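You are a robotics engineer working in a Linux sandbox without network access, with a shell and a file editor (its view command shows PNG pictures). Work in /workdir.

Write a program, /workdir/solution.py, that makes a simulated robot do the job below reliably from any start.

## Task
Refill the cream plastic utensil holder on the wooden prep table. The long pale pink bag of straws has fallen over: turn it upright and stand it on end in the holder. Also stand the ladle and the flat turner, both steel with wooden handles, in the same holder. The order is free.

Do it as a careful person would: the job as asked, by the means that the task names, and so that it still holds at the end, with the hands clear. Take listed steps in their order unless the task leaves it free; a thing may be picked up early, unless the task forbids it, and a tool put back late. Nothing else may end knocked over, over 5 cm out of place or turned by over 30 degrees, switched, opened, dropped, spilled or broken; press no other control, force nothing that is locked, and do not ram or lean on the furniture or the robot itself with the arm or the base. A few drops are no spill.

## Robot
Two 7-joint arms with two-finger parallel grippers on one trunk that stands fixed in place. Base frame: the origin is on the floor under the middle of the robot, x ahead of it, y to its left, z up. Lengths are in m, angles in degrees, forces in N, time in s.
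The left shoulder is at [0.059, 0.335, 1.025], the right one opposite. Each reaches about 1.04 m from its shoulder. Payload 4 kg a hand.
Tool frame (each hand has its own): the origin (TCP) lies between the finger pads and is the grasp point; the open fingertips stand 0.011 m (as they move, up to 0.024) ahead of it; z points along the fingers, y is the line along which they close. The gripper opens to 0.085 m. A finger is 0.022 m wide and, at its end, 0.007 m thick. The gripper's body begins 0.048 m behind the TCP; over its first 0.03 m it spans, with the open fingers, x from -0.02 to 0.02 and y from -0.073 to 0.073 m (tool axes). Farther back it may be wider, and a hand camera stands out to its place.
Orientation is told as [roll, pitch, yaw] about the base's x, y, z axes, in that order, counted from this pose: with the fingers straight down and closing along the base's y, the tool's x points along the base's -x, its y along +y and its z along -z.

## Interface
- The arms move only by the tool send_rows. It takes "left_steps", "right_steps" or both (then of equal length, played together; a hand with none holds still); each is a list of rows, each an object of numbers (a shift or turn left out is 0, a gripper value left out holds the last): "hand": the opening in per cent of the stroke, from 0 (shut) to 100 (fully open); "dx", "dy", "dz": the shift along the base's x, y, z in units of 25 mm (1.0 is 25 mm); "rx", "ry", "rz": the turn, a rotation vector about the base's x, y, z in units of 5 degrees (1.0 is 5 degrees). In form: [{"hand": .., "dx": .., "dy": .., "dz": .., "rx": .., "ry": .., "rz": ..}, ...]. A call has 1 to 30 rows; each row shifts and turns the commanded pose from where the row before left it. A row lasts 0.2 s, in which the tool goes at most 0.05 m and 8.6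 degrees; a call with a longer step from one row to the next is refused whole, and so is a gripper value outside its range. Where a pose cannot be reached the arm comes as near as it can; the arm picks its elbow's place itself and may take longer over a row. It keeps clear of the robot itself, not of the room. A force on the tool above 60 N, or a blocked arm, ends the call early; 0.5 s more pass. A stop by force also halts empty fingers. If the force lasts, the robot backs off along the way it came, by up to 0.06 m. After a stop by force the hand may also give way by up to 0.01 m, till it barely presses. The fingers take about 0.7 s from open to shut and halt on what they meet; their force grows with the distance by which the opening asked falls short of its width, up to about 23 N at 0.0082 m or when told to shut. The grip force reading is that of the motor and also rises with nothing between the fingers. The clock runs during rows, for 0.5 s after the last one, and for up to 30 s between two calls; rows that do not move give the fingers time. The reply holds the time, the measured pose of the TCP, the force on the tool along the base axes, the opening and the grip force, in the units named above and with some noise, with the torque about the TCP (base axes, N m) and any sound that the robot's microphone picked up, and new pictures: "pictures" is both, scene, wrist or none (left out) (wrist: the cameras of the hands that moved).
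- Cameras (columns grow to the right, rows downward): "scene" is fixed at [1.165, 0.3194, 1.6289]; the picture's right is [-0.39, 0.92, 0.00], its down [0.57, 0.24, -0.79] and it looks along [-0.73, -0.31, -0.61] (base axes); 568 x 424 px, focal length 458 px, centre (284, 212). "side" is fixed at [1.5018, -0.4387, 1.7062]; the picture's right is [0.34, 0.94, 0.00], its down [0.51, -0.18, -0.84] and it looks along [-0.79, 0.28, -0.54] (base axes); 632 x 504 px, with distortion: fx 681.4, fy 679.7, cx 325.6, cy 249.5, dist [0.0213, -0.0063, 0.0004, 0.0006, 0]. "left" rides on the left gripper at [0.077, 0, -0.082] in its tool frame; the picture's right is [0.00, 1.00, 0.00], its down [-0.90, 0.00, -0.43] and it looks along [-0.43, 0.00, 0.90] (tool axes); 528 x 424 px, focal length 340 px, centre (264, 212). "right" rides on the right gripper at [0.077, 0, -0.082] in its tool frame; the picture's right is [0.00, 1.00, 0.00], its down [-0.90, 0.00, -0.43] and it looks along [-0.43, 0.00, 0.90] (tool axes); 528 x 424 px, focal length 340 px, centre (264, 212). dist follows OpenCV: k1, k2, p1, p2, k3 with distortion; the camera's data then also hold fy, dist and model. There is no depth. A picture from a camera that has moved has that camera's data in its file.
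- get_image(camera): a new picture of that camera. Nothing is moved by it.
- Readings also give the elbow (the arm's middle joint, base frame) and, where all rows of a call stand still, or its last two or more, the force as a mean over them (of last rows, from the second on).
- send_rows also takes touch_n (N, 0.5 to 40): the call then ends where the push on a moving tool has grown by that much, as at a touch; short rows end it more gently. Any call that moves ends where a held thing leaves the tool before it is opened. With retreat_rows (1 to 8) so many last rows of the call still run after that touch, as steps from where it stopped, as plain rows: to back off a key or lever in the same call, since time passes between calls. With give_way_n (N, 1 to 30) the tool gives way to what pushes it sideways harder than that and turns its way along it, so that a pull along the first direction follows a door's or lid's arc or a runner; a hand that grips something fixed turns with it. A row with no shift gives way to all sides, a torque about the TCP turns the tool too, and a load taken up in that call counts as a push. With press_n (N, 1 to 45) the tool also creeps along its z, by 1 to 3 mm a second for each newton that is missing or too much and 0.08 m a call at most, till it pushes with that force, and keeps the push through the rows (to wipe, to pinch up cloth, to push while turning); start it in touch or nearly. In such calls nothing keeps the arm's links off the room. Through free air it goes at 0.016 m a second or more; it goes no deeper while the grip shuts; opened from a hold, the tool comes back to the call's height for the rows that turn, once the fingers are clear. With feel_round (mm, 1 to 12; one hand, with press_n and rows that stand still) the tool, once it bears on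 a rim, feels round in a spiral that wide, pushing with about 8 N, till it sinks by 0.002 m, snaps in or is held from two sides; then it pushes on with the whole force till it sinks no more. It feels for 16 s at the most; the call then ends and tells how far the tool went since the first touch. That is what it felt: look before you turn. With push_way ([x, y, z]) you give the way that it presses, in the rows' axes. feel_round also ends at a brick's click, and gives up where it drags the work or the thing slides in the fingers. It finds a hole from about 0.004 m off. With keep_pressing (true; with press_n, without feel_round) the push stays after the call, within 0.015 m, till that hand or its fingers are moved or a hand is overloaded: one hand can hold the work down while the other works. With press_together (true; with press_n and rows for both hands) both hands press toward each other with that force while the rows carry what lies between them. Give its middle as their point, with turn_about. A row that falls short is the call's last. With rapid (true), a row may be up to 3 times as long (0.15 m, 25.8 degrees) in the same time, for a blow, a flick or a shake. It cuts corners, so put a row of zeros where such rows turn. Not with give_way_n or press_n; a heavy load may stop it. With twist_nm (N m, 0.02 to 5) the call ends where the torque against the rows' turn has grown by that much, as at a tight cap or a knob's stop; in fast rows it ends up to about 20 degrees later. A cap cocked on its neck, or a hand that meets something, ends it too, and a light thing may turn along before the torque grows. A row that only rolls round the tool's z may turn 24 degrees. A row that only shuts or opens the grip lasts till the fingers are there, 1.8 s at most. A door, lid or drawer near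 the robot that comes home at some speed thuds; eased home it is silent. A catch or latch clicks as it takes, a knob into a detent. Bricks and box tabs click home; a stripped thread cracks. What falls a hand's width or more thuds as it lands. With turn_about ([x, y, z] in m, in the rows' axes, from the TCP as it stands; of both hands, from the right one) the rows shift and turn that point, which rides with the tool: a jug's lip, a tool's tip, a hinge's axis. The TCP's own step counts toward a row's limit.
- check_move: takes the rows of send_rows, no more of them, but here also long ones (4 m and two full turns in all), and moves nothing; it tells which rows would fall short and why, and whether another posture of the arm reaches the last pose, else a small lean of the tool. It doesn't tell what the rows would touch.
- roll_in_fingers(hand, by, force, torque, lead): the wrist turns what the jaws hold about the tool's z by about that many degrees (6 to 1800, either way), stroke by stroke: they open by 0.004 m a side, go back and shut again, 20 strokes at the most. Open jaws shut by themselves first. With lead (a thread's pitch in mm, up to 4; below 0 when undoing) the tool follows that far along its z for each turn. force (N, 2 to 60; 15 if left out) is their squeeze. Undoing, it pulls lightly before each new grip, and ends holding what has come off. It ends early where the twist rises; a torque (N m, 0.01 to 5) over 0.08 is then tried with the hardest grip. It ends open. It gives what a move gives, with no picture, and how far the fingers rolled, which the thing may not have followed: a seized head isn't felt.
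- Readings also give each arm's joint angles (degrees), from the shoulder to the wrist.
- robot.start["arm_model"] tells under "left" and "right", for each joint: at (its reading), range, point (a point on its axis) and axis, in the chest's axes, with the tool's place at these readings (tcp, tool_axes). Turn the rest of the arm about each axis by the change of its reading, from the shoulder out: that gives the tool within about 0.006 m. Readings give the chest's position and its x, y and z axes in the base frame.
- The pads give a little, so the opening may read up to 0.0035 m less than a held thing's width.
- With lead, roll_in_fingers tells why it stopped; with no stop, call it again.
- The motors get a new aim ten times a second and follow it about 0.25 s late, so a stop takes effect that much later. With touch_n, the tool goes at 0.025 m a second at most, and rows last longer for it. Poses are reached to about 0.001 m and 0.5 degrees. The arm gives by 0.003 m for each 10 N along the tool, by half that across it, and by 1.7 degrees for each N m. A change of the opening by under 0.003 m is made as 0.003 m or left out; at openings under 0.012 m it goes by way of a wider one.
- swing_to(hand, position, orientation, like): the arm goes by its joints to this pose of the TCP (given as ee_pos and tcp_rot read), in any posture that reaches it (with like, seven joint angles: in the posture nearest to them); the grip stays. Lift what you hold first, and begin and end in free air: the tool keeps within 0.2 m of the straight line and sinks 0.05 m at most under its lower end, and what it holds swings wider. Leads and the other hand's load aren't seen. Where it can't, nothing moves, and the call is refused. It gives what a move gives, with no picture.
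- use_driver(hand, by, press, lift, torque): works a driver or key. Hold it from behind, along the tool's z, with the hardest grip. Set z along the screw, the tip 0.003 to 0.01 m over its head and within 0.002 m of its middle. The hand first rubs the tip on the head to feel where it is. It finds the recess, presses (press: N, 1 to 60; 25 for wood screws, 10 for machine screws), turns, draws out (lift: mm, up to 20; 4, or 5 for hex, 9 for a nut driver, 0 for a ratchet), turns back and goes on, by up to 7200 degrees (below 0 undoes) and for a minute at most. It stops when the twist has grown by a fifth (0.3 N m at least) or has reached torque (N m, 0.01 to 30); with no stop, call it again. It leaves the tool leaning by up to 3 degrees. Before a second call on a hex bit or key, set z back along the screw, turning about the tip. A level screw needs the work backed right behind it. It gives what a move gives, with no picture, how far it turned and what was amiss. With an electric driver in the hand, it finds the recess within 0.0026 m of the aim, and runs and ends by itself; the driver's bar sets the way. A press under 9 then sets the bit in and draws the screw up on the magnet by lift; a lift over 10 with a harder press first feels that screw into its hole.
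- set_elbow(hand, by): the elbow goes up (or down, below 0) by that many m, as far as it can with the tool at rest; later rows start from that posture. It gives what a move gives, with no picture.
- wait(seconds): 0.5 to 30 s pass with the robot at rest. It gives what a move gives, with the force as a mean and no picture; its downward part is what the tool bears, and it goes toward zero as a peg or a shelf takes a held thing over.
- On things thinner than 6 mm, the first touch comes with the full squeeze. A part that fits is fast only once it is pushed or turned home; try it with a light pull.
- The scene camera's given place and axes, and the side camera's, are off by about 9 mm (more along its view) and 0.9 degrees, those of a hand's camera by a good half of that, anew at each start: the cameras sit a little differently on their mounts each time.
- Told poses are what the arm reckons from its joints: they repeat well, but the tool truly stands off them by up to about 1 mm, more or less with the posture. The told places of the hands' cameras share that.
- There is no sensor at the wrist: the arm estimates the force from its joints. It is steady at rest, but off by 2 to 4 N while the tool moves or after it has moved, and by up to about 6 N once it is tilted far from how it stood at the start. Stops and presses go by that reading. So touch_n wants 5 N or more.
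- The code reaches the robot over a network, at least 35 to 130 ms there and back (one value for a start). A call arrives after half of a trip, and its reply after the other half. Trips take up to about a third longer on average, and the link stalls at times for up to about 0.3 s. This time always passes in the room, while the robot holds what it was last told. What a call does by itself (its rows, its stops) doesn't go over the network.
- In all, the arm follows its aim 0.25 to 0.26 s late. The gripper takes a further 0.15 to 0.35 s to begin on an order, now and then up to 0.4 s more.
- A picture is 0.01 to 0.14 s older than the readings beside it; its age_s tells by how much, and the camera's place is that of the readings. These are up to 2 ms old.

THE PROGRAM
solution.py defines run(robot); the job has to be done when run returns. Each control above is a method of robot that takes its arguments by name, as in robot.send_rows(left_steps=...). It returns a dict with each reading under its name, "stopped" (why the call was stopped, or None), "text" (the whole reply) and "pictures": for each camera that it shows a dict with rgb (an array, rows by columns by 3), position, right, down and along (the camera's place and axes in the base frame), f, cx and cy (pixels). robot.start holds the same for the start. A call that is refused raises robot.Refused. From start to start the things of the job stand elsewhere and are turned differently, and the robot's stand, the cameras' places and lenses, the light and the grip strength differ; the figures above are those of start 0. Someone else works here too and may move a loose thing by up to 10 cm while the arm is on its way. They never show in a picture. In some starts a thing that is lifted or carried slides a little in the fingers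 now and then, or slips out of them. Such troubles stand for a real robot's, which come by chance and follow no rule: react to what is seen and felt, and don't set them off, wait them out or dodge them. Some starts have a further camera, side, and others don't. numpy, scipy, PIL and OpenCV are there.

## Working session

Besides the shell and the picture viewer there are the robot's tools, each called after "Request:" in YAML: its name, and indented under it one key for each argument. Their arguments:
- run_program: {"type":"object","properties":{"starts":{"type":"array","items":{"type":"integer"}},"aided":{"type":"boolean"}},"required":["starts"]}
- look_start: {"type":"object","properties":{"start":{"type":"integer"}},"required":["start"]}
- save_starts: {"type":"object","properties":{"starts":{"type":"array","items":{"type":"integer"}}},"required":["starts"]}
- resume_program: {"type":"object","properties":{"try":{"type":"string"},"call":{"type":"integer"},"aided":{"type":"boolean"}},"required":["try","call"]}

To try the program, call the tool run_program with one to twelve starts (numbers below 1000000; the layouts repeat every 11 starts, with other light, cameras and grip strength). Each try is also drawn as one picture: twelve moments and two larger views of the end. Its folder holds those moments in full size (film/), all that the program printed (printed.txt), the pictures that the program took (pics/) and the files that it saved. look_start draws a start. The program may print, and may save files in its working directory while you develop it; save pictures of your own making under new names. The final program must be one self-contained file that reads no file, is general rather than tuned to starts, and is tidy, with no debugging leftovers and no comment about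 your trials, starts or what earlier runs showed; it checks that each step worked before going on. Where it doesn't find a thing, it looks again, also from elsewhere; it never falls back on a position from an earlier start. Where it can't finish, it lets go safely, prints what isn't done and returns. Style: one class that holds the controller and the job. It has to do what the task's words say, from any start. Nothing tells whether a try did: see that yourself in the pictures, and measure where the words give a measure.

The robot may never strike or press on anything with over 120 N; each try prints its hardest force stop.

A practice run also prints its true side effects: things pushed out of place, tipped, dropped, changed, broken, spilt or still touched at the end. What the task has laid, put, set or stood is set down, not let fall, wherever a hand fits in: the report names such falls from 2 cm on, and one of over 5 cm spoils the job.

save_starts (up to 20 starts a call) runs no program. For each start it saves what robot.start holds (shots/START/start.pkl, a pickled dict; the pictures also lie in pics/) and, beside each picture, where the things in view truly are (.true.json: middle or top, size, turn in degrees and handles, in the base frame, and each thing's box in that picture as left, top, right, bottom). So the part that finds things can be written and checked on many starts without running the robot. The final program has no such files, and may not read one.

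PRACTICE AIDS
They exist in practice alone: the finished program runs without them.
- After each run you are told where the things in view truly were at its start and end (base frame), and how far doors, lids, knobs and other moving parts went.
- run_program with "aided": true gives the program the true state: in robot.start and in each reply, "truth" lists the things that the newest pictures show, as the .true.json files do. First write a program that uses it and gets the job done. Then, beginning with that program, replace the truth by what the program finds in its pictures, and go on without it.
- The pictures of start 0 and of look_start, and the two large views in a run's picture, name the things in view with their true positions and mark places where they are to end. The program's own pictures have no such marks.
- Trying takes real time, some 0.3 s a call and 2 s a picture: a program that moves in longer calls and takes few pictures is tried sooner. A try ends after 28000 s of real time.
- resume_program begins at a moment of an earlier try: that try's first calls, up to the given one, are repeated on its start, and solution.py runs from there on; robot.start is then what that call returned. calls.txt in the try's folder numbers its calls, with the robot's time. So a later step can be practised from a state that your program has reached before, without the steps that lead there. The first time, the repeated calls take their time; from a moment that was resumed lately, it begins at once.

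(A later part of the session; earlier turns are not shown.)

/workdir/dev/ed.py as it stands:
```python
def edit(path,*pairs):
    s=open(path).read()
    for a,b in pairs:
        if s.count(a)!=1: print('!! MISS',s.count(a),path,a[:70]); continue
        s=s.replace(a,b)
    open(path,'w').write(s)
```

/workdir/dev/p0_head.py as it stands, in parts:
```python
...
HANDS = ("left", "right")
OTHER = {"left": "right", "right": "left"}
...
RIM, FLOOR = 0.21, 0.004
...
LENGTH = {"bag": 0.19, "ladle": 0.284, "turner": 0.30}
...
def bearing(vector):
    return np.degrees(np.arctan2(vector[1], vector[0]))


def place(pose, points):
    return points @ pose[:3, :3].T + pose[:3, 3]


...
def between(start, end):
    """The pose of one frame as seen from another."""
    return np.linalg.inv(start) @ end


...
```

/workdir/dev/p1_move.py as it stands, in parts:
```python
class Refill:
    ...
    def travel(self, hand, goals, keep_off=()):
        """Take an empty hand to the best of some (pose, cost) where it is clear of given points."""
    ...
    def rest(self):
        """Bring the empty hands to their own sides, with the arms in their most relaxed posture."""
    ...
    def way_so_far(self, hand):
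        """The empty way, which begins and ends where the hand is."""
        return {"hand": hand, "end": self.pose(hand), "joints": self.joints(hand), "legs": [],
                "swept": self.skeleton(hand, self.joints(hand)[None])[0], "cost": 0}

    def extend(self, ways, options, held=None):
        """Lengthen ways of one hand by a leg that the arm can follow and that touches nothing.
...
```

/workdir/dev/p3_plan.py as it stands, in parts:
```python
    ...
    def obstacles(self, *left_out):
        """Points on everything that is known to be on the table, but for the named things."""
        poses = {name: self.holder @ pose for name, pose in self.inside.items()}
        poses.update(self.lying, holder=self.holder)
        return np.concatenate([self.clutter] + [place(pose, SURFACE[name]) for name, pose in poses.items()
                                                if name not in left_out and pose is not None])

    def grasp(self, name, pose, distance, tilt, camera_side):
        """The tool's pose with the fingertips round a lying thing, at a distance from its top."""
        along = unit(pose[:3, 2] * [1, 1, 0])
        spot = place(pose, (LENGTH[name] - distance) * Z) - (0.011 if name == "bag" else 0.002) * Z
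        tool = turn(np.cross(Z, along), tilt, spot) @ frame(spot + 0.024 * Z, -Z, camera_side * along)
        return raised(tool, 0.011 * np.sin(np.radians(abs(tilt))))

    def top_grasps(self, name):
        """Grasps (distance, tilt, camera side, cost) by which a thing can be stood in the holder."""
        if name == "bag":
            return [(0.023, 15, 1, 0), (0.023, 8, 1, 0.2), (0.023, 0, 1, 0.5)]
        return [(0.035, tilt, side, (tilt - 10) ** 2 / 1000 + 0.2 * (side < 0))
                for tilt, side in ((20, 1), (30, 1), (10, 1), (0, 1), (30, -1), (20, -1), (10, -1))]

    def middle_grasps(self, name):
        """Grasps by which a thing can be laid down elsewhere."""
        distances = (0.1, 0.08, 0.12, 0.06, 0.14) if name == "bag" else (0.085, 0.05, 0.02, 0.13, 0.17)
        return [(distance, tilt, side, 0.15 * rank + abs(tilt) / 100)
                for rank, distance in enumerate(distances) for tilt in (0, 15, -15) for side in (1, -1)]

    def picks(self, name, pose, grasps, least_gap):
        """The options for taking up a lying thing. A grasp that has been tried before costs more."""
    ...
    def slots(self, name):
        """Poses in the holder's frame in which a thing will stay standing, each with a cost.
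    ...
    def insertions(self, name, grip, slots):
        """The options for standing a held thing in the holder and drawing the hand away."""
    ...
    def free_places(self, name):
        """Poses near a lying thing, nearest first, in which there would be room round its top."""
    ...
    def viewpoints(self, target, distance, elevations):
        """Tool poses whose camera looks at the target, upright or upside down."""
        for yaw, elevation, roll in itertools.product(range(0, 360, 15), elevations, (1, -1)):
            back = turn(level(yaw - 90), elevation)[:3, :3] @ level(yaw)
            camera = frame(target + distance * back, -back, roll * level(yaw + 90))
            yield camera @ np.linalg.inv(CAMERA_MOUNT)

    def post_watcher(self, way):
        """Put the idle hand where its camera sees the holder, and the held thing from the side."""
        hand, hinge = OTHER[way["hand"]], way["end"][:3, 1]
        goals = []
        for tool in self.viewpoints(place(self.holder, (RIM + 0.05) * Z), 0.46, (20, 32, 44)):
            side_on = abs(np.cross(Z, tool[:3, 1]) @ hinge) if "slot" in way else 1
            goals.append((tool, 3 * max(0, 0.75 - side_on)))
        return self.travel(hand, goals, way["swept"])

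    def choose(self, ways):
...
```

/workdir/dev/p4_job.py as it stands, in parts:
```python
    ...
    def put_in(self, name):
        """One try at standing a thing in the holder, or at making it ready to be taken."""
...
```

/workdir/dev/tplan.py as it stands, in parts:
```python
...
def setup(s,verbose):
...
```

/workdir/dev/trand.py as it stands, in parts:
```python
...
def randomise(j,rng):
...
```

```bash
cd /workdir/dev; cat p2_see.py
```

```text
    # ---------------------------------------------------------------- pictures

    def look(self, camera):
        reply = self.robot.get_image(camera=camera)
        self.log.append(dict(cam=camera, pic=reply["pictures"][camera], truth=reply.get("truth"), holder=self.holder, by=__import__("sys")._getframe(1).f_code.co_name, holding=self.holding, st={k: v for k, v in self.now.items() if k not in ("pictures", "text")}))  # DEV
        return self.make_view(camera, reply["pictures"][camera])

    def make_view(self, camera, picture):
        """A picture with its camera's corrected pose and the maps that the finders use."""
        told = shift(picture["position"])
        told[:3, :3] = np.c_[picture["right"], picture["down"], picture["along"]]
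        view = {"camera": camera, "rgb": picture["rgb"], "pose": told @ self.mount_error[camera],
                "f": picture["f"], "centre": np.array([picture["cx"], picture["cy"]]) - 0.5}
        view["clear"] = np.float32(self.hands_in(view) == 0)
        logs = np.log(cv2.GaussianBlur(np.float32(picture["rgb"]), (0, 0), 0.8) + 8)
        light, red, blue = logs[..., 1], logs[..., 0] - logs[..., 1], logs[..., 2] - logs[..., 1]
        view["colour"] = np.dstack([light, 2 * red, 2 * blue])
        view["edges"] = self.edge_tensor(view["colour"])
        lit, blown = (light > np.log(60)) & (red < 0.6), logs[..., 0] > np.log(255)
        wood = lit & ((red > 0.1) | blown) & (red + blue < 0.05) & (blue < -0.15)
        tint = np.median(np.r_[red[wood & ~blown], np.full(2000, WOOD_RED)]) - WOOD_RED
        pink = lit & (red - tint > 0.04) & (blue > -0.13) & (red - tint + blue > 0.06)
        view["wood"], view["pink"] = np.float32(wood), np.float32(pink)
        view["pale"] = np.float32(pink | (blown & (blue > -0.05)))
        view["grey"] = np.float32(lit * np.clip((0.4 - np.abs(red - blue)) / 0.25, 0, 1))
        darker, redder, bluer = (channel - np.median(channel[wood] if wood.any() else channel)
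                                 for channel in (-light, red, blue))
        strange = ((darker > 0.9) | (redder > 0.3) | ((darker > 0.5) & (redder < 0.03))
                   | ((redder < -0.07) & ((darker > 0.15) | (bluer < 0))))
        view["clutter"] = cv2.morphologyEx(np.float32(strange), cv2.MORPH_CLOSE, np.ones((9, 9)))
        return view

    def hands_in(self, view):
        """The mask of what the two hands hide in a view."""
        mask = np.zeros(view["rgb"].shape[:2], np.uint8)
        for hand in HANDS:
            if hand == view["camera"]:
                half, tip = self.opening(hand) / 2, fingertip(self.opening(hand))
                finger = np.r_[box((-0.012, 0.012), (half, half + 0.014), (tip, tip - 0.04)),
                               box((-0.02, 0.02), (half, half + 0.035), (tip - 0.04,)),
                               box((-0.02, 0.02), (0.005, 0.075), (-0.06,))]
                tool = view["pose"] @ np.linalg.inv(CAMERA_MOUNT @ self.mount_error[hand])
                parts = [place(tool, finger * [1, side, 1]) for side in (1, -1)]
            else:
                parts = [place(self.pose(hand), box(*span.T)) for span in gripper_boxes(self.opening(hand))]
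            for part in parts:
                mask |= silhouette(view, part)
        return cv2.dilate(mask, np.ones((9, 9)))

    @staticmethod
    def edge_tensor(colour):
        """The products (xx, xy, yy) of the colour gradients, summed over the channels."""
        across = cv2.Sobel(colour, cv2.CV_32F, 1, 0, scale=1 / 8)
        down = cv2.Sobel(colour, cv2.CV_32F, 0, 1, scale=1 / 8)
        return np.dstack([(across ** 2).sum(2), (across * down).sum(2), (down ** 2).sum(2)])

    def calibrate(self, hand, views):
        """Find how the camera sits on its mount from features that several views share."""
        sift, features = cv2.SIFT_create(contrastThreshold=0.015), []
        for view in views:
            mask = cv2.erode(np.uint8(view["clear"]), np.ones((31, 31)))
            spots, codes = sift.detectAndCompute(cv2.cvtColor(view["rgb"], cv2.COLOR_RGB2GRAY), mask)
            rays = (np.array([spot.pt for spot in spots]) - view["centre"]) / view["f"]
            features.append((np.c_[rays, np.ones(len(rays))], codes))
        matches = [(i, j, features[i][0][best.queryIdx], features[j][0][best.trainIdx])
                   for i, j in itertools.combinations(range(len(views)), 2)
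                   for best, second in cv2.BFMatcher().knnMatch(features[i][1], features[j][1], k=2)
                   if best.distance < 0.75 * second.distance]
        first, second, rays_first, rays_second = map(np.array, zip(*matches))
        poses = np.array([view["pose"] for view in views])

        def error_pose(values):
            pose = shift(values[:3])
            pose[:3, :3] = Rotation.from_rotvec(values[3:]).as_matrix()
            return pose

        def misses(values):
            true = poses @ error_pose(values)
            one = np.einsum("nij,nj->ni", true[first, :3, :3], rays_first)
            other = np.einsum("nij,nj->ni", true[second, :3, :3], rays_second)
            baseline = true[second, :3, 3] - true[first, :3, 3]
            normals = np.c_[np.cross(baseline, one), np.cross(baseline, other)]
            return views[0]["f"] * (normals[:, :3] * other).sum(1) / np.linalg.norm(normals, axis=1)

        values = np.zeros(6)
        for pixels in (5, 2, 0.7, 0.4):
            keep = np.abs(misses(values)) < 5 * pixels
            values = optimize.least_squares(lambda v: np.r_[misses(v)[keep], 50 * v], values,
                                            loss="cauchy", f_scale=pixels, x_scale=0.01).x
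        self.mount_error[hand] = self.mount_error[hand] @ error_pose(values)
        for view in views:
            view["pose"] = view["pose"] @ error_pose(values)

    def align_scene_camera(self):
        """Shift the fixed camera so that it sees the holder where the hand cameras found it."""
        view = self.look("scene")
        right, down = view["pose"][:3, :2].T
        starts = [shift(a * right + b * down) @ self.holder
                  for a, b in itertools.product(np.linspace(-0.03, 0.03, 7), repeat=2)]
        support, seen = self.best_fit([view], "holder", starts, lambda _: self.shifts(right, down))
        offset = view["pose"][:3, :3].T @ (self.holder[:3, 3] - seen[:3, 3])
        self.trace("scene", support, offset)  # DEV
        self.mount_error["scene"] = self.mount_error["scene"] @ shift(offset)

    @staticmethod
    def without(view, parts):
        """The view with some convex parts masked."""
        hidden = np.zeros(view["clear"].shape, np.uint8)
        for part in parts:
            hidden |= silhouette(view, part)
        return dict(view, clear=view["clear"] * (cv2.dilate(hidden, np.ones((5, 5))) == 0))

    def without_holder(self, view):
        return self.without(view, [place(self.holder, PARTS["holder"][0])])

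    def in_sight(self, view, points):
        """Which of the points are outside the holder, or to be seen through its mouth."""
        local = place(np.linalg.inv(self.holder), points)
        rays = between(self.holder, view["pose"])[:3, 3] - local
        at_rim = local + rays * (RIM - local[..., 2:]) / np.maximum(rays[..., 2:], 1e-3)
        within = (np.abs(local) < [*OUTER, RIM]).all(-1)
        return ~within | (np.abs(at_rim[..., :2]) < INNER - 0.002).all(-1)

    def from_above(self, views, height, read):
        """The mean of what read(view, pixels) gives over a level plane, and the views per cell."""
        cells = self.cells + (self.table + height) * Z
        total, count = 0, 0
        for view in views:
            pixels = project(view, cells)
            seen = cv2.erode(np.float32(sample(view["clear"], pixels) > 0.99), np.ones((3, 3)))
            total = total + np.atleast_3d(read(view, pixels)) * seen[..., None]
            count = count + seen
        return total / np.maximum(count, 1)[..., None], count

    def sweep(self, views, height, edges, tones, yaws):
        """The best few places (spot, yaw) for a flat pattern of edges and grey or coloured spots.

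        edges holds (x, y, bearing of the edge) and tones (x, y, weight of greyness).
        """
        def read(view, pixels):
            xx, xy, yy = cv2.split(self.edge_tensor(sample(view["colour"], pixels)))
            strength = xx + yy + 0.03 ** 2
            return np.dstack([(xx - yy) / strength, 2 * xy / strength, sample(view["grey"], pixels)])

        maps = cv2.split(cv2.GaussianBlur(self.from_above(views, height, read)[0], (0, 0), 0.7))
        half = int(np.hypot(*np.r_[edges, tones][:, :2].T).max() / CELL) + 2
        best = np.full(maps[0].shape, -np.inf)
        best_yaw = np.zeros_like(best)
        for yaw in yaws:
            doubled = np.radians(2 * (edges[:, 2] + yaw))
            layers = ((edges, np.cos(doubled) / len(edges)), (edges, -np.sin(doubled) / len(edges)),
                      (tones, tones[:, 2]))
            score = 0
            for image, (spots, weights) in zip(maps, layers):
                kernel = np.zeros((2 * half + 1, 2 * half + 1), np.float32)
                index = np.rint(spots[:, :2] @ turn(Z, yaw)[:2, :2].T / CELL).astype(int) + half
                np.add.at(kernel, tuple(index.T), weights)
                score = score + cv2.filter2D(image, -1, kernel, borderType=cv2.BORDER_CONSTANT)
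            best_yaw[score > best] = yaw
            best = np.maximum(best, score)
        peaks = np.argwhere(best == ndimage.maximum_filter(best, 9))
        peaks = peaks[np.argsort(-best[tuple(peaks.T)])[:5]]
        return [(self.cells[i, j] + self.table * Z, best_yaw[i, j]) for i, j in peaks]

    @staticmethod
    def outline(view, name, pose):
        """Points along the outline of each part of a thing, their image normals and their parts."""
        points, normals, owners = [], [], []
        for index, part in enumerate(PARTS[name]):
            corners = place(pose, part)
            corners = corners[cv2.convexHull(project(view, corners), returnPoints=False)[:, 0]]
            loop = np.r_[corners, corners[:1]]
            run = np.r_[0, np.cumsum(np.linalg.norm(np.diff(loop, axis=0), axis=1))]
            stops = np.arange(0.002, run[-1] * (ahead_of(view, loop).min() > 0), 0.005)
            points.append(np.column_stack([np.interp(stops, run, axis) for axis in loop.T]))
            along = np.diff(project(view, loop), axis=0)[np.searchsorted(run, stops) - 1]
            normals.append(unit(along[:, ::-1] * [1, -1] + 1e-9))
            owners.append(np.full(len(stops), index))
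        return np.concatenate(points), np.concatenate(normals), np.concatenate(owners)

    def fit_edges(self, views, name, pose, twists, reaches):
        """Pull a thing's outline onto the pictures' edges, moving it only by the given twists.

        A twist is (shift, rotation, point turned about). Returns the pose and, for each part, how
        many points of its outline lie on an edge and how many are visible.
        """
        for reach in reaches:
            offsets = np.arange(-reach, reach + 0.1, 0.5)
            found = [np.empty((0, 3 + len(twists)))]
            for view in views:
                points, normals, owners = self.outline(view, name, pose)
                if not len(points):
                    continue
                pixels = project(view, points)
                probes = pixels[:, None] + offsets[:, None] * normals[:, None]
                nx, ny = normals.T
                tensor = sample(view["edges"], probes)
                across = (tensor * np.c_[nx * nx, 2 * nx * ny, ny * ny][:, None]).sum(2)
                edge = np.sqrt(np.maximum(2 * across - tensor[..., 0] - tensor[..., 2], 0))
                crest = (edge > np.roll(edge, 1, 1)) & (edge >= np.roll(edge, -1, 1))
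                crest[:, [0, -1]] = False
                merit = crest * edge / (edge + 0.03) * np.exp(-(offsets / reach) ** 2)
                best = merit.argmax(1)
                strength = (crest * edge)[np.arange(len(best)), best]
                slopes = [((project(view, points + 1e-3 * (move + np.cross(spin, points - about)))
                            - pixels) * normals).sum(1) * 1e3 for move, spin, about in twists]
                seen = sample(view["clear"], probes).min(1) > 0.99
                if name != "holder":
                    deep = np.abs(place(np.linalg.inv(self.holder), points)) < [*OUTER, RIM / 2]
                    seen &= self.in_sight(view, points) & ~deep.all(1)
                found.append(np.column_stack([offsets[best], strength, owners, *slopes])[seen])
            found = np.concatenate(found)
            miss, strength, owners, slopes = *found[:, :3].T, found[:, 3:]
            steps = np.zeros(len(twists))
            for _ in range(5):
                left = miss - slopes @ steps
                weight = strength ** 2 / (strength ** 2 + 0.02 ** 2) / (1 + (4 * left / reach) ** 2)
                steps = np.linalg.solve(slopes.T * weight @ slopes + 1e3 * np.eye(len(twists)),
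                                        slopes.T * weight @ miss)
            for step, (move, spin, about) in zip(steps, twists):
                motion = turn(spin, np.degrees(step), about) if spin.any() else shift(step * move)
                pose = motion @ pose
        hit = (np.abs(left) < 1.3) & (strength > 0.012)
        return pose, np.array([(hit[owners == part].sum(), (owners == part).sum())
                               for part in range(len(PARTS[name]))])

    def best_fit(self, views, name, starts, twists, credit=lambda pose: 1):
        """The best fit from any of the starting poses: how well the edges bear it out, and its pose."""
        def fitted(pose, reaches):
            pose, counts = self.fit_edges(views, name, pose, twists(pose), reaches)
            hits, seen = counts[counts[:, 1] >= min(12, counts[:, 1].max())].T
            shares = hits / np.maximum(seen, 20)
            return min(shares.mean(), 1.5 * shares.min(), hits.sum() / 40) * credit(pose), pose

        if len(starts) > 6:
            rough = sorted((fitted(pose, (8, 4, 2)) for pose in starts), key=lambda fit: -fit[0])
            starts = [pose for _, pose in rough[:6]]
        return max((fitted(pose, (10, 6, 4, 3, 2, 2)) for pose in starts), key=lambda fit: fit[0])

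    @staticmethod
    def shifts(*ways):
        return [(way, 0 * way, 0 * way) for way in ways]

    def flat_twists(self, pose):
        """The ways in which a thing can move on the table."""
        return self.shifts(X, Y) + [(0 * Z, Z, place(pose, 0.15 * Z))]

    def free_twists(self, pose):
        """All the ways in which a thing can move."""
        return self.shifts(X, Y, Z) + [(0 * Z, axis, place(pose, 0.15 * Z)) for axis in (X, Y, Z)]

    def pink_points(self, views, points):
        """Those of a grid of points that two views or more show as pink, and none as anything else."""
        points, pink, seen = points.reshape(len(points), -1, 3), 0, 0
        for view in views:
            pixels = project(view, points)
            clear = (sample(view["clear"], pixels) > 0.99) & self.in_sight(view, points)
            pink, seen = pink + clear * (sample(view["pink"], pixels) > 0.5), seen + clear
        return points[(pink == seen) & (pink >= 2)]

    # ---------------------------------------------------------------- finding things

    def find_holder(self, views):
        """Update the holder's pose, unless few views merely bear it out. Returns how far it has moved."""
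        old = self.holder
        support, pose = (0, None) if old is None else self.best_fit(views, "holder", [old], self.flat_twists)
        if support < 0.7:
            a, b = (OUTER + INNER) / 2
            edges = np.array([(x, y, 0) for x in np.linspace(-0.065, 0.065, 27) for y in (-b, b)]
                             + [(x, y, 90) for y in np.linspace(-0.04, 0.04, 17) for x in (-a, a)])
            tones = np.array([(x, y, 0.3 / len(edges)) for x, y, _ in edges])
            starts = [frame(spot, Z, level(yaw))
                      for spot, yaw in self.sweep(views, RIM, edges, tones, range(0, 180, 5))]
            support, pose = max((support, pose), self.best_fit(views, "holder", starts, self.flat_twists),
                                key=lambda fit: fit[0])
        self.trace("holder", support, pose[:3, 3], bearing(pose[:3, 0]))  # DEV
        if support < 0.4:
            raise RuntimeError("the holder is not to be seen")
        if old is not None and pose[:3, 0] @ old[:3, 0] < 0:
            pose = pose @ turn(Z, 180)
        moved = np.inf if old is None else apart(old, pose)
        if len(views) > 2 or moved > MOVED:
            self.holder = pose
        return moved

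    def find_table(self, views):
        """Measure the table's height under the holder, and its outline."""
        self.holder = self.fit_edges(views, "holder", self.holder, self.shifts(X, Y, Z), (6, 3, 2))[0]
        self.table = self.holder[2, 3]
        wood, count = self.from_above(map(self.without_holder, views), 0,
                                      lambda view, pixels: sample(view["wood"], pixels))
        top = self.cells[ndimage.binary_opening((wood[..., 0] > 0.7) & (count > 1), iterations=8)]
        corners = cv2.boxPoints(cv2.minAreaRect(np.float32(top[:, :2])))
        self.table_edge = spatial.ConvexHull(corners).equations
        self.trace("table", self.table)  # DEV

    def over_table(self, points, margin):
        return (points[..., :2] @ self.table_edge[:, :2].T + self.table_edge[:, 2]).max(-1) < -margin

    def utensil_fits(self, views, height):
        """Fits (support, pose, name) to whatever looks like a handle and shaft at a given height."""
        handle, shaft = np.linspace(0.005, 0.095, 19), np.linspace(-0.11, -0.005, 22)
        edges = np.array([(x, y, 0) for x in handle for y in (-0.009, 0.009)]
                         + [(x, y, 0) for x in shaft for y in (-0.004, 0.004)])
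        tones = np.array([(x, 0, 1 / 44) for x in shaft] + [(x, 0, -1 / 76) for x in handle]
                         + [(x, y, -1 / 176) for x in shaft for y in (-0.012, 0.012)])
        places = self.sweep(views, height, edges, tones, range(0, 360, 4))
        for (spot, yaw), (name, face) in itertools.product(places, LYING_FACES):
            pose = frame(spot + (height - 0.001) * Z, level(yaw), face * Z)
            pose = pose @ shift((HANDLE_LENGTH - LENGTH[name]) * Z)
            if face < 0:
                pose = pose @ turn(Y, 4.8, LENGTH[name] * Z)
            support, pose = self.best_fit(views, name, [pose], self.flat_twists)
            yield support, pose, name
            if 0.15 < support < 0.8:
                support, pose = self.best_fit(views, name, [pose], self.free_twists)
                if place(pose, SURFACE[name])[:, 2].min() > self.table - 0.005:
                    yield support - 0.08, pose, name

    def find_utensils(self, views, wanted):
        """The poses of the utensils that lie on the table, or on something low, by name."""
        views, fits, found = [self.without_holder(view) for view in views], [], {}
        for height in (0.005, 0.017, 0.03):
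            if set(wanted) <= set(found):
                break
            fits, found = fits + list(self.utensil_fits(views, height)), {}
            for support, pose, name in sorted(fits, key=lambda fit: -fit[0]):
                taken = any(np.linalg.norm((pose - other)[:3, 3]) < 0.04 for other in found.values())
                if support > 0.55 and name not in found and not taken:
                    found[name] = pose
                    self.trace(name, support, pose[2, 0], place(pose, LENGTH[name] / 2 * Z), bearing(-pose[:3, 2]))  # DEV
        return found

    def find_bag(self, views, guess=None):
        """The pose of the bag lying on the table, or None. Its empty, paler end is the top.

        With a guess, a part of the bag will do, and the guess stands in for a top that is hidden.
        """
        def read(view, pixels):
            pale = sample(view["pale"], pixels)
            pinkness = sample(view["colour"], pixels)[..., 1:].sum(2).clip(0)
            return np.dstack([pale, pale * (0.03 + pinkness)])

        maps, count = self.from_above([self.without_holder(view) for view in views], 0.018, read)
        mask = ndimage.binary_closing((maps[..., 0] > 0.5) & self.over_table(self.cells, 0))
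        labels = ndimage.label(ndimage.binary_opening(mask, iterations=2))[0]
        shortest = 0.14 if guess is None else 0.06
        for label in np.argsort(-np.bincount(labels.ravel())[1:])[:5] + 1:
            spots = self.cells[labels == label] + (self.table + 0.015) * Z
            along = np.linalg.svd(spots - spots.mean(0), full_matrices=False)[2][0]
            run = spots @ along
            low, high = np.percentile(run, [0.5, 99.5])
            fuller = np.average(run, weights=maps[labels == label][:, 1]) - (low + high) / 2
            if shortest < high - low < 0.23 and 0.025 < len(spots) * CELL ** 2 / (high - low) < 0.08:
                if (-fuller if guess is None else along @ guess[:3, 2]) < 0:
                    along, run, high = -along, -run, -low
                top = spots[run > high - 0.04].mean(0)
                top += (high + 0.012 - top @ along) * along
                around_top = np.linalg.norm((self.cells - top)[..., :2], axis=2) < 0.012
                if guess is not None and not count[around_top].all():
                    top += ((place(guess, LENGTH["bag"] * Z) - top) @ along) * along
                self.trace("bag", np.ptp(run), fuller, top - 0.095 * along, bearing(along))  # DEV
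                return frame(top - LENGTH["bag"] * along, along, Z)
        return None

    def find_clutter(self, views):
        """Points that fill the other things on the table: what the views do not see through."""
        spots = self.cells[::4, ::4].reshape(-1, 3)
        spots = spots[self.over_table(spots, 0.01)]
        points = spots[:, None] + (self.table + np.arange(0.01, 0.26, 0.02))[:, None] * Z
        hits, seen = 0, 0
        for view in map(self.without_holder, views):
            known = sum(silhouette(view, place(pose, part))
                        for name, pose in self.lying.items() for part in PARTS[name])
            clutter = view["clutter"] * (cv2.dilate(np.uint8(known + 0 * view["clear"]), np.ones((9, 9))) == 0)
            pixels = project(view, points)
            clear = sample(view["clear"], pixels) > 0.99
            hits, seen = hits + clear * (sample(clutter, pixels) > 0.5), seen + clear
        solid = (seen > 0) & (hits >= 0.75 * seen)
        solid &= (np.cumsum(~solid, axis=1) <= 3) & (solid & (seen >= 3)).any(1)[:, None]
        return points[np.cumsum(solid[:, ::-1], axis=1)[:, ::-1] > 0]

    def find_in_hand(self, views, name, hand, grip):
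        """How a utensil sits in the fingers now: it may have slid or swung between the pads."""
        tool = self.pose(hand)
        pads, hinge = place(tool, 0.018 * Z), tool[:3, 1]

        def twists(pose):
            return self.shifts(pose[:3, 0], pose[:3, 2]) + [(0 * Z, hinge, pads)]

        def credit(pose):
            return 1 - min(0.25, 5 * apart(tool @ grip, pose))

        support, pose = self.best_fit(views, name, [tool @ grip], twists)
        if support < 0.65:
            starts = [turn(hinge, angle, pads) @ tool @ grip @ shift(slide * Z)
                      for angle in range(-45, 46, 3) for slide in (-0.03, -0.015, 0, 0.015)]
            support, pose = max((support, pose), self.best_fit(views, name, starts, twists, credit),
                                key=lambda fit: fit[0])
        self.trace("in hand", name, support, between(tool @ grip, pose)[:3, 3], np.degrees(difference(tool @ grip, pose)[1] @ hinge))  # DEV
        return between(tool, pose) if support > 0.35 else None

    def find_bag_in_air(self, views, centre):
        """Points in the part of the bag that is outside the holder, near the given place."""
        grid = np.mgrid[-0.16:0.16:0.005, -0.16:0.16:0.005, -0.25:0.05:0.005].transpose(1, 2, 3, 0)
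        points = self.pink_points(views, centre + grid)
        inside = np.abs(place(np.linalg.inv(self.holder), points)) < [*OUTER, RIM + 0.005]
        return points[~inside.all(1)]

    def find_bag_inside(self, views):
        """Points in the holder's frame that fill the bag, as far as the views show it in there."""
        stems = [place(self.holder @ pose, part) for name, pose in self.inside.items()
                 for part in PARTS[name][:2]]
        grid = np.mgrid[-0.068:0.069:0.004, -0.044:0.045:0.004, 0.03:0.2:0.006].transpose(1, 2, 3, 0)
        points = self.pink_points([self.without(view, stems) for view in views], place(self.holder, grid))
        return place(np.linalg.inv(self.holder), points)

    def find_utensil_inside(self, views, name):
        """A utensil's pose in the holder's frame if the views show it standing there, else None."""
        def twists(pose):
            top = place(pose, (LENGTH[name] - 0.04) * Z)
            return self.shifts(X, Y) + [(0 * Z, axis, top) for axis in (X, Y, pose[:3, 2])]

        def credit(pose):
            handle = place(pose, np.outer(LENGTH[name] - np.linspace(0.03, 0.095, 14), Z))[None]
            wood = [sample(view["wood"], pixels := project(view, handle))[
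                (sample(view["clear"], pixels) > 0.99) & self.in_sight(view, handle)] for view in views]
            share = np.concatenate(wood).sum() / max(14, sum(map(len, wood)))
            return self.is_free(name, between(self.holder, pose)) * min(1, share / 0.9) ** 3

        def fitted(starts):
            support, pose = self.best_fit(views, name, self.holder @ np.array(starts), twists, credit)
            return support, between(self.holder, pose)

        support, pose = fitted([self.inside[name]]) if name in self.inside else (-1, None)
        if support < 0.6:
            rim = SURFACE["holder"][SURFACE["holder"][:, 2] > RIM - 0.001][::2] * [0.88, 0.82, 1]
            feet = [np.array([x, y, FLOOR]) for x in (-0.035, 0, 0.035) for y in (-0.018, 0.018)]
            starts = [frame(foot, spot - foot, spot / [3, 1, np.inf]) for spot in rim for foot in feet]
            support, pose = max((support, pose), fitted(starts), key=lambda fit: fit[0])
        self.trace(name, "in holder", support, pose[:3, 3], pose[:3, 2])  # DEV
        return pose if support > 0.45 else None

    def is_free(self, name, pose):
        """Whether a utensil's pose is in the holder, and not that of the other one seen in there."""
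        handle = place(pose, 0.25 * Z)
        return (np.abs(pose[:2, 3]) < INNER + 0.01).all() and all(
            np.linalg.norm(place(self.inside[other], 0.25 * Z) - handle) > 0.008
            for other in self.standing if other not in (name, "bag"))
```

```bash
cd /workdir/dev; cat tplan.py; cat trand.py; cat t12.py; cat tr.sh tp.sh; cat build.py
```

```text
from fake import *
import traceback
def setup(s,verbose):
    j=make(s,verbose); T=truth(s); P=true_poses(T)
    j.holder=P.pop('holder'); j.lying=P; j.clutter=true_clutter(T)
    edge=j.holder[0,3]-0.09 if 0 else 0.40
    j.table_edge=spatial.ConvexHull(np.array([[edge,-.7],[edge,.7],[1.2,.7],[1.2,-.7]])).equations
    j.clutter,j.table_edge=pickle.load(open('clutter.pkl','rb'))[s%11]
    j.look=lambda c:None; j.look_again=lambda n,h:j.lying[n]; j.find_holder=lambda v:0
    j.find_in_hand=lambda v,n,h,g:g; j.bag_points=lambda h:np.tile(j.pose(h)[:3,3]-0.15*Z,(200,1))*1.0 if j.pose(h)[2,3]>1.1 else np.empty((0,3))
    j.find_utensil_inside=lambda v,n:j.inside[n]; j.find_bag_inside=lambda v:j.straws
    def look_in():
        j.make_view=None
        j.look=lambda h:{'pose':j.pose(h)@CAMERA_MOUNT}
        v=Refill.look_into_holder(j); j.look=lambda c:None
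        if len(v)<3: print('   only',len(v),'views into the holder')
        return v
    j.look_into_holder=look_in
    choose=j.choose; why=[]
    for fn in ('post_watcher','in_reach'):
        def wrap(f,fn):
            def g(*a):
                r=f(*a)
                if not r and sys._getframe(1).f_code.co_name=='choose': why.append(fn[3])
                return r
            return g
        setattr(j,fn,wrap(getattr(j,fn),fn))
    def ch(ways):
        name=j.cur
        why.clear(); w=choose(ways)
        print('  ',name,len(ways),{k:why.count(k) for k in why} or '',None if w is None else (w['hand'],round(float(w['cost']),2),w.get('shape'),'head',round(bearing(w['end'][:3,2])),'tilt',round(np.degrees(np.arccos(-w['end'][2,2]))),(w['slot'][:3,3] if 'slot' in w else place(w['laid'],LENGTH[name]/2*Z)-place(j.lying[name],LENGTH[name]/2*Z)).round(3).tolist(),w['slot'][:3,2].round(2).tolist() if 'slot' in w else round(bearing(w['laid'][:3,2])-bearing(j.lying[name][:3,2]))))
        if verbose and w and 'slot' in w: print('        watch',j.pose(OTHER[w['hand']])[:3,3].round(2),j.pose(OTHER[w['hand']])[:3,2].round(1),round(abs(np.cross(Z,j.pose(OTHER[w['hand']])[:3,1])@w['end'][:3,1]),2))
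        return w
    j.choose=ch
    return j
def job(j):
    j.rest()
    for position,yaw,pitch in TOUR[1:]: j.play({h:[j.tour_pose(h,position,yaw,pitch)] for h in HANDS},0.9)
    for n in LENGTH:
        j.cur=n
        for k in range(3):
            if n in j.lying:
                try: j.put_in(n)
                except RuntimeError as e: print('   TROUBLE',n,e); j.holding=None; j.rest(); break
    j.rest()
if __name__=='__main__':
    for s in map(int,sys.argv[1:]):
        t=time.process_time(); print('start',s); j=setup(s,len(sys.argv)==2); job(j)
        print('   clock',round(j.now['clock']),'cpu',round(time.process_time()-t,1),'checks',j.robot.checks,list(j.standing))
"""random layouts on the fake robot: trand.py first last"""
from tplan import *
import io,contextlib,re
def randomise(j,rng):
    edge=[e[2] for e in j.table_edge if e[0]<-0.9][0]
    def ok(name,pose):
        pts=place(pose,SURFACE[name]); ob=j.obstacles(name); ob=ob[ob[:,2]<1.0]
        return j.over_table(pts,0.005).all() and spatial.cKDTree(ob[:,:2]).query(pts[:,:2])[0].min()>0.015
    for _ in range(200):
        h=frame(np.array([edge+rng.uniform(.07,.21),rng.uniform(-.19,.1),.78]),Z,level(rng.uniform(0,360)))
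        if ok('holder',h): j.holder=h; break
    for n in LENGTH:
        if n=='bag' and rng.random()<0.7: continue
        for _ in range(200):
            p=j.lying[n]; m=place(p,LENGTH[n]/2*Z)
            q=shift([rng.uniform(-.06,.06),rng.uniform(-.15,.15)*(0.4 if n=='bag' else 1),0])@turn(Z,rng.normal(0,12)+180*(rng.random()<0.3 and n!='bag'),m)@p
            if ok(n,q): j.lying[n]=q; break
for k in range(int(sys.argv[1]),int(sys.argv[2])) if __name__=='__main__' else ():
    j=setup(k%11,False); randomise(j,np.random.default_rng(k)); t=time.process_time(); o=io.StringIO()
    with contextlib.redirect_stdout(o): job(j)
    o=o.getvalue(); costs=re.findall(r"^ +(\w)\w* \d+ .*?\('(\w)\w+', ([\d.]+)",o,re.M)
    tr=[l.strip() for l in o.splitlines() if 'TROUBLE' in l or 'only' in l or 'ROOM' in l]
    print(k,j.holder[:2,3].round(2),round(bearing(j.holder[:3,0]))%180,' '.join(a+b.upper()+c for a,b,c in costs),len(j.standing),*tr,round(time.process_time()-t),flush=True)
from trand import *
for k in map(int,sys.argv[1:]):
    j=setup(k%11,False); randomise(j,np.random.default_rng(k)); print('==',k,j.holder[:2,3].round(2),round(bearing(j.holder[:3,0])),{n:(place(p,LENGTH[n]/2*Z)[:2].round(2).tolist(),round(bearing(p[:3,2]))) for n,p in j.lying.items()}); job(j)
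python3 trand.py $1 $(( ($1+$2)/2 )) > /tmp/a.txt 2>&1 & python3 trand.py $(( ($1+$2)/2 )) $2 > /tmp/b.txt 2>&1; wait; cat /tmp/a.txt /tmp/b.txt > /tmp/r.txt; echo all $(wc -l < /tmp/r.txt) steps $(grep -o "[blt][LR][0-9]" /tmp/r.txt | wc -l) mean $(grep -o "[blt][LR][0-9.]*" /tmp/r.txt | cut -c3- | awk '{s+=$1}END{print s/NR}'); grep -v " 3 [0-9]*$" /tmp/r.txt | cut -c1-190
python3 tplan.py 0 1 2 3 4 5 > /tmp/a.txt 2>&1 & python3 tplan.py 6 7 8 9 10 > /tmp/b.txt 2>&1; wait; cat /tmp/a.txt /tmp/b.txt | tr -d "',"
"""python3 build.py final | dev [skip names...]"""
import sys,os
d=os.path.dirname(os.path.abspath(__file__))
def source(mode,skip=()):
    s=''.join(open(f'{d}/{p}.py').read() for p in ('p0_head','p1_move','p2_see','p3_plan','p4_job'))
    if mode=='final': return ''.join(l for l in s.splitlines(True) if '# DEV' not in l and not l.startswith('#DEV'))
    return s+f'''

SKIP={tuple(skip)!r}
def dev_run(robot):
    import sys, pickle, builtins, traceback
    out=open('trace.txt','w'); said=[]
    def pr(*a):
        builtins.print(*a,file=out,flush=True)
        if not str(a[0]).isdigit(): builtins.print(int(job.now['clock']),str(a[0])[:150])
    globals()['print']=pr
    job=Refill(robot)
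    try: job.work()
    except Exception: builtins.print(traceback.format_exc()[-900:])
    finally:
        job.trace('real',__import__('time').time()-job.began)
        pickle.dump(dict(log=job.log,mount=job.mount_error,start=robot.start,table=job.table,clutter=job.clutter,edge=job.table_edge),open('log.pkl','wb'))
'''
if __name__=='__main__': open(d+'/../solution.py','w').write(source(sys.argv[1],sys.argv[2:]))
```

```bash
cd /workdir/dev; cp -r . /tmp/dev_v3_backup 2>/dev/null; mkdir -p v3; cp p*.py v3/; python3 - <<'E'
from ed import edit
edit('p3_plan.py',('''        for tool in self.viewpoints(place(self.holder, (RIM + 0.05) * Z), 0.46, (20, 32, 44)):
            side_on = abs(np.cross(Z, tool[:3, 1]) @ hinge) if "slot" in way else 1
            goals.append((tool, 3 * max(0, 0.75 - side_on)))
        return self.travel(hand, goals, way["swept"])
''','''        for distance in (0.46, 0.6):
            goals = []
            for tool in self.viewpoints(place(self.holder, (RIM + 0.05) * Z), distance, (20, 32, 44)):
                side_on = abs(np.cross(Z, tool[:3, 1]) @ hinge) if "slot" in way else 1
                goals.append((tool, 3 * max(0, 0.75 - side_on)))
            if self.travel(hand, goals, way["swept"]):
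                return True
        return False
'''),('''        hand, hinge = OTHER[way["hand"]], way["end"][:3, 1]
        goals = []
''','''        hand, hinge = OTHER[way["hand"]], way["end"][:3, 1]
'''))
E
(timeout 500 python3 t12.py 5 41 53 > /tmp/a.txt 2>&1 &  timeout 500 python3 t12.py 1 6 8 > /tmp/b.txt 2>&1; wait); cat /tmp/a.txt /tmp/b.txt | tr -d "'," | cut -c1-170
```

```text
== 5 [0.53 0.09] -37 {ladle: ([0.59 0.43] -92) turner: ([0.47 0.32] -103) bag: ([0.51 -0.31] 71)}
   bag 0  None
   bag 16  (right 2.46 (0.1 0 1) head 0 tilt 0 [0.0 0.03 0.0] 30)
   bag 1  (left 1.93 (0.023 15 1) head -37 tilt 35 [0.03 0.0 0.018] [0.09 0.0 1.0])
   ladle 3  (left 1.37 (0.035 20 1) head 22 tilt 65 [-0.026 0.015 0.002] [0.01 0.11 0.99])
   turner 0  None
   turner 16  (left 1.73 (0.085 -15 1) head -103 tilt 15 [0.0 0.12 0.0] 0)
   turner 16  (left 0.83 (0.035 20 1) head 38 tilt 75 [-0.034 -0.021 0.004] [-0.02 -0.08 1.0])
== 41 [0.58 0.06] 126 {ladle: ([0.54 0.46] -72) turner: ([0.5 0.31] -76) bag: ([0.53 -0.31] 79)}
   bag 0  None
   bag 16  (right 2.6 (0.1 0 1) head 0 tilt 0 [-0.03 0.06 0.0] 0)
   bag 1  (left 1.83 (0.023 15 1) head -54 tilt 35 [-0.03 0.0 0.018] [-0.09 0.0 1.0])
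   ladle 16  (left 0.83 (0.035 0 1) head 36 tilt 83 [0.026 -0.015 0.001] [0.05 -0.12 0.99])
   turner 0  None
   turner 16  (left 1.62 (0.085 -15 1) head -106 tilt 15 [-0.0 0.12 0.0] -30)
   turner 12  (left 0.46 (0.035 10 1) head 36 tilt 85 [0.034 0.023 0.004] [0.0 0.09 1.0])
== 53 [ 0.63 -0.11] 108 {ladle: ([0.65 0.25] -92) turner: ([0.52 0.29] 93) bag: ([0.58 -0.31] 79)}
   bag 0  None
   bag 7  (right 2.8 (0.1 0 1) head 0 tilt 0 [-0.0 0.03 0.0] 60)
   bag 1  (left 2.03 (0.023 15 1) head -72 tilt 35 [-0.03 0.0 0.018] [-0.09 0.0 1.0])
   ladle 3  (left 1.1 (0.035 10 1) head 33 tilt 72 [0.034 -0.014 0.001] [0.08 -0.12 0.99])
   turner 0  None
   turner 16  (left 2.23 (0.085 0 -1) head 0 tilt 0 [0.0 0.18 0.0] 0)
   turner 2  (left 1.14 (0.035 10 -1) head 18 tilt 85 [0.034 0.023 0.004] [0.0 0.09 1.0])
== 1 [0.59 0.09] 52 {ladle: ([0.65 0.29] -77) turner: ([0.58 0.41] 88) bag: ([0.56 -0.28] 73)}
   bag 3  (right 0.39 (0.023 15 1) head 52 tilt 35 [0.03 0.0 0.018] [0.09 0.0 1.0])
   ladle 0  None
   TROUBLE ladle there is no way to take the ladle
   turner 15  (left 0.61 (0.035 10 -1) head -23 tilt 75 [-0.034 -0.021 0.004] [0.02 -0.08 1.0])
== 6 [ 0.6  -0.09] 133 {ladle: ([0.65 0.23] -87) turner: ([0.55 0.31] 84) bag: ([0.58 -0.31] 79)}
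   bag 0  None
   bag 16  (right 0.99 (0.1 0 1) head 0 tilt 0 [0.0 -0.0 0.0] 60)
   bag 3  (right 0.41 (0.023 15 1) head -47 tilt 35 [-0.03 0.0 0.018] [-0.09 0.0 1.0])
   ladle 5  (left 1.53 (0.035 0 1) head 42 tilt 83 [0.026 -0.015 0.001] [0.05 -0.12 0.99])
   turner 0  None
   TROUBLE turner there is no way to take the turner
== 8 [0.51 0.1 ] 115 {ladle: ([0.59 0.31] 89) turner: ([0.52 0.41] 72) bag: ([0.57 -0.32] 68)}
   bag 0  None
   bag 16  (right 0.99 (0.1 0 1) head 0 tilt 0 [0.0 0.0 0.0] 30)
   bag 3  (right 0.59 (0.023 15 1) head 115 tilt 35 [0.03 0.0 0.018] [0.09 0.0 1.0])
   ladle 0  None
   ladle 0  None
   TROUBLE ladle there is no way to take the ladle
   turner 10  (left 0.66 (0.035 10 -1) head 10 tilt 75 [-0.026 -0.021 0.004] [-0.02 -0.08 1.0])
```

```bash
cd /workdir/dev; cat > t13.py <<'E'
from trand import *
k=int(sys.argv[1]); name=sys.argv[2]
j=setup(k%11,False); randomise(j,np.random.default_rng(k))
j.rest()
for n in LENGTH:
    j.cur=n
    if n==name: break
    while n in j.lying: j.put_in(n)
j.rest(); slots=j.slots(name)
print('slots',[(s[:2,3].round(3).tolist(),round(bearing((j.holder@s)[:3,0])),round(bearing((j.holder@s)[:3,2])),round(c,1)) for s,c in slots])
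p=j.lying[name]; print('face',p[2,0])
print('top picks',[(o[2]['shape'],round(o[1],2)) for o in j.picks(name,p,j.top_grasps(name),0.012)])
print('mid picks',[(o[2]['shape'],round(o[1],2)) for o in j.picks(name,p,j.middle_grasps(name),0)])
fp=list(itertools.islice(j.free_places(name),60)); print('free',len(fp),[round(c,2) for _,c in fp][::10])
ob=j.obstacles(name)
for g in j.top_grasps(name):
    grip=between(j.grasp(name,p,*g[:3]),p)
    ins=j.insertions(name,grip,slots)
    res=[]
    for h in HANDS:
        res.append(len(j.extend([j.way_so_far(h)],lambda _:ins,None)))
    print(g,len(ins),[(round(bearing(o[0][2][:3,2])),round(o[1],1)) for o in ins][:10],res)
E
(timeout 500 python3 t13.py 1 ladle > /tmp/a.txt 2>&1 &  (timeout 500 python3 t13.py 6 turner;  timeout 500 python3 t13.py 8 ladle) > /tmp/b.txt 2>&1; wait); cat /tmp/a.txt /tmp/b.txt | sed 's/np.float64//g' | tr -d "'," | cut -c1-400
```

```text
   bag 3  (right 0.38 (0.023 15 1) head 52 tilt 35 [0.03 0.0 0.018] [0.09 0.0 1.0])
slots [([-0.026 -0.005] 141 155 (0.5)) ([-0.026 0.015] -38 165 (0.1)) ([-0.026 -0.005] 156 169 (0.7)) ([-0.034 0.014] -23 177 (0.0)) ([-0.034 -0.005] 126 140 (0.4)) ([-0.026 0.014] -53 152 (0.1)) ([-0.017 -0.002] 171 -178 (0.7)) ([-0.034 0.014] -8 -171 (0.2)) ([-0.034 -0.003] 111 124 (1.0)) ([-0.026 0.015] -68 137 (0.2)) ([-0.026 0.005] -37 -51 (0.5)) ([-0.026 -0.015] 142 -61 (0.1)) ([-0.034 0.005
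face 1.0
top picks []
mid picks [((0.085 0 -1) (0.12)) ((0.085 -15 1) (0.64)) ((0.085 -15 -1) (0.64)) ((0.05 -15 -1) (0.71)) ((0.085 0 1) (1.0)) ((0.05 0 -1) (1.09)) ((0.05 -15 1) (1.09))]
free 1 [(1.99)]
(0.035 20 1 0.1) 20 [(-38 (1.5)) (140 (0.1)) (-23 (1.7)) (155 (0.0)) (-53 (1.4)) (125 (0.1)) (-8 (1.7)) (171 (0.2)) (-68 (2.0)) (111 (0.2))] [4 5]
(0.035 30 1 0.4) 20 [(-37 (1.5)) (140 (0.1)) (-22 (1.7)) (155 (0.0)) (-52 (1.4)) (125 (0.1)) (-7 (1.7)) (170 (0.2)) (-67 (2.0)) (110 (0.2))] [6 3]
(0.035 10 1 0.0) 20 [(-38 (1.5)) (141 (0.1)) (-23 (1.7)) (156 (0.0)) (-53 (1.4)) (126 (0.1)) (-8 (1.7)) (171 (0.2)) (-68 (2.0)) (111 (0.2))] [4 4]
(0.035 0 1 0.1) 16 [(-39 (1.5)) (142 (0.1)) (-24 (1.7)) (157 (0.3)) (-54 (1.4)) (127 (0.3)) (-9 (1.7)) (-69 (2.0)) (112 (0.5)) (143 (1.5))] [2 4]
(0.035 30 -1 0.6000000000000001) 20 [(-37 (1.5)) (140 (0.1)) (-22 (1.7)) (155 (0.0)) (-52 (1.4)) (125 (0.1)) (-7 (1.7)) (170 (0.2)) (-67 (2.0)) (110 (0.2))] [6 3]
(0.035 20 -1 0.30000000000000004) 20 [(-38 (1.5)) (140 (0.1)) (-23 (1.7)) (155 (0.0)) (-53 (1.4)) (125 (0.1)) (-8 (1.7)) (171 (0.2)) (-68 (2.0)) (111 (0.2))] [5 5]
(0.035 10 -1 0.2) 17 [(-38 (1.5)) (141 (0.1)) (-23 (1.7)) (156 (0.0)) (-53 (1.4)) (126 (0.1)) (-8 (1.7)) (-68 (2.0)) (111 (0.2)) (142 (1.5))] [4 4]
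   bag 0  None
   bag 16  (right 0.99 (0.1 0 1) head 0 tilt 0 [0.0 -0.0 0.0] 60)
   bag 3  (right 0.41 (0.023 15 1) head -47 tilt 35 [-0.03 0.0 0.018] [-0.09 0.0 1.0])
   ladle 3  (left 1.54 (0.035 0 1) head 42 tilt 83 [0.026 -0.015 0.001] [0.05 -0.12 0.99])
slots [([0.034 0.023] -137 -137 (0.0)) ([0.034 0.023] 43 -137 (0.0)) ([0.034 0.021] -122 -122 (0.6)) ([0.034 0.021] 58 -122 (0.0)) ([0.034 0.021] -152 -152 (0.5)) ([0.026 0.021] 28 -152 (0.1))]
face 1.0
top picks [((0.035 10 1) 0.0) ((0.035 20 1) 0.1) ((0.035 0 1) 0.1) ((0.035 10 -1) 0.2) ((0.035 20 -1) 0.3) ((0.035 30 1) 0.4) ((0.035 30 -1) 0.6)]
mid picks [((0.085 0 1) 0.0) ((0.085 0 -1) 0.0) ((0.085 15 1) 0.15) ((0.085 15 -1) 0.15) ((0.085 -15 1) 0.15) ((0.085 -15 -1) 0.15) ((0.05 0 1) 0.15)]
free 60 [(0.15) (0.3) (0.49) (0.62) (0.75) (0.87)]
(0.035 20 1 0.1) 4 [(43 (0.0)) (-137 (0.3)) (58 (0.6)) (28 (0.5))] [0 2]
(0.035 30 1 0.4) 6 [(43 (0.0)) (-137 (0.0)) (58 (0.6)) (-122 (0.0)) (28 (0.5)) (-152 (0.1))] [0 2]
(0.035 10 1 0.0) 3 [(43 (0.0)) (58 (0.6)) (28 (0.5))] [0 1]
(0.035 0 1 0.1) 3 [(43 (0.0)) (58 (0.6)) (28 (0.5))] [0 0]
(0.035 30 -1 0.6000000000000001) 6 [(43 (0.0)) (-137 (0.0)) (58 (0.6)) (-122 (0.0)) (28 (0.5)) (-152 (0.1))] [0 2]
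(0.035 20 -1 0.30000000000000004) 4 [(43 (0.0)) (-137 (0.3)) (58 (0.6)) (28 (0.5))] [0 2]
(0.035 10 -1 0.2) 3 [(43 (0.0)) (58 (0.6)) (28 (0.5))] [0 1]
   bag 0  None
   bag 16  (right 0.98 (0.1 0 1) head 0 tilt 0 [-0.0 0.0 0.0] 60)
   bag 3  (right 0.39 (0.023 15 1) head 115 tilt 35 [0.03 0.0 0.018] [0.09 0.0 1.0])
slots [([-0.026 -0.005] -156 -142 (0.5)) ([-0.026 0.015] 24 -132 (0.1)) ([-0.026 -0.005] -141 -129 (0.7)) ([-0.034 0.014] 39 -120 (0.0)) ([-0.034 -0.005] -171 -157 (0.4)) ([-0.026 0.014] 9 -145 (0.1)) ([-0.017 -0.002] -126 -115 (0.7)) ([-0.034 0.014] 54 -108 (0.2)) ([-0.034 -0.003] 174 -173 (1.0)) ([-0.026 0.015] -6 -160 (0.2)) ([-0.026 0.005] 25 12 (0.5)) ([-0.026 -0.015] -155 2 (0.1)) ([-0.034 0
face 1.0
top picks []
mid picks [((0.17 -15 1) (0.8)) ((0.17 0 1) (0.8)) ((0.17 0 -1) (0.8)) ((0.085 0 1) (0.95)) ((0.085 0 -1) (0.95)) ((0.13 -15 1) (1.05)) ((0.13 -15 -1) (1.05))]
free 1 [(2.11)]
(0.035 20 1 0.1) 20 [(25 (1.5)) (-157 (0.1)) (40 (1.7)) (-142 (0.0)) (10 (1.4)) (-172 (0.1)) (55 (1.7)) (-127 (0.2)) (-5 (2.0)) (173 (0.2))] [9 7]
(0.035 30 1 0.4) 20 [(26 (1.5)) (-158 (0.1)) (41 (1.7)) (-142 (0.0)) (11 (1.4)) (-172 (0.1)) (55 (1.7)) (-127 (0.2)) (-4 (2.0)) (173 (0.2))] [8 8]
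(0.035 10 1 0.0) 20 [(25 (1.5)) (-156 (0.1)) (40 (1.7)) (-141 (0.0)) (10 (1.4)) (-171 (0.1)) (55 (1.7)) (-126 (0.2)) (-5 (2.0)) (174 (0.2))] [5 5]
(0.035 0 1 0.1) 17 [(24 (1.5)) (-156 (0.1)) (39 (1.7)) (-141 (0.3)) (9 (1.4)) (-171 (0.3)) (54 (1.7)) (-6 (2.0)) (174 (0.5)) (-155 (1.5))] [4 4]
(0.035 30 -1 0.6000000000000001) 20 [(26 (1.5)) (-158 (0.1)) (41 (1.7)) (-142 (0.0)) (11 (1.4)) (-172 (0.1)) (55 (1.7)) (-127 (0.2)) (-4 (2.0)) (173 (0.2))] [8 8]
(0.035 20 -1 0.30000000000000004) 20 [(25 (1.5)) (-157 (0.1)) (40 (1.7)) (-142 (0.0)) (10 (1.4)) (-172 (0.1)) (55 (1.7)) (-127 (0.2)) (-5 (2.0)) (173 (0.2))] [9 7]
(0.035 10 -1 0.2) 18 [(25 (1.5)) (-156 (0.1)) (40 (1.7)) (-141 (0.0)) (10 (1.4)) (-171 (0.1)) (55 (1.7)) (-5 (2.0)) (174 (0.2)) (-155 (1.5))] [4 4]
```

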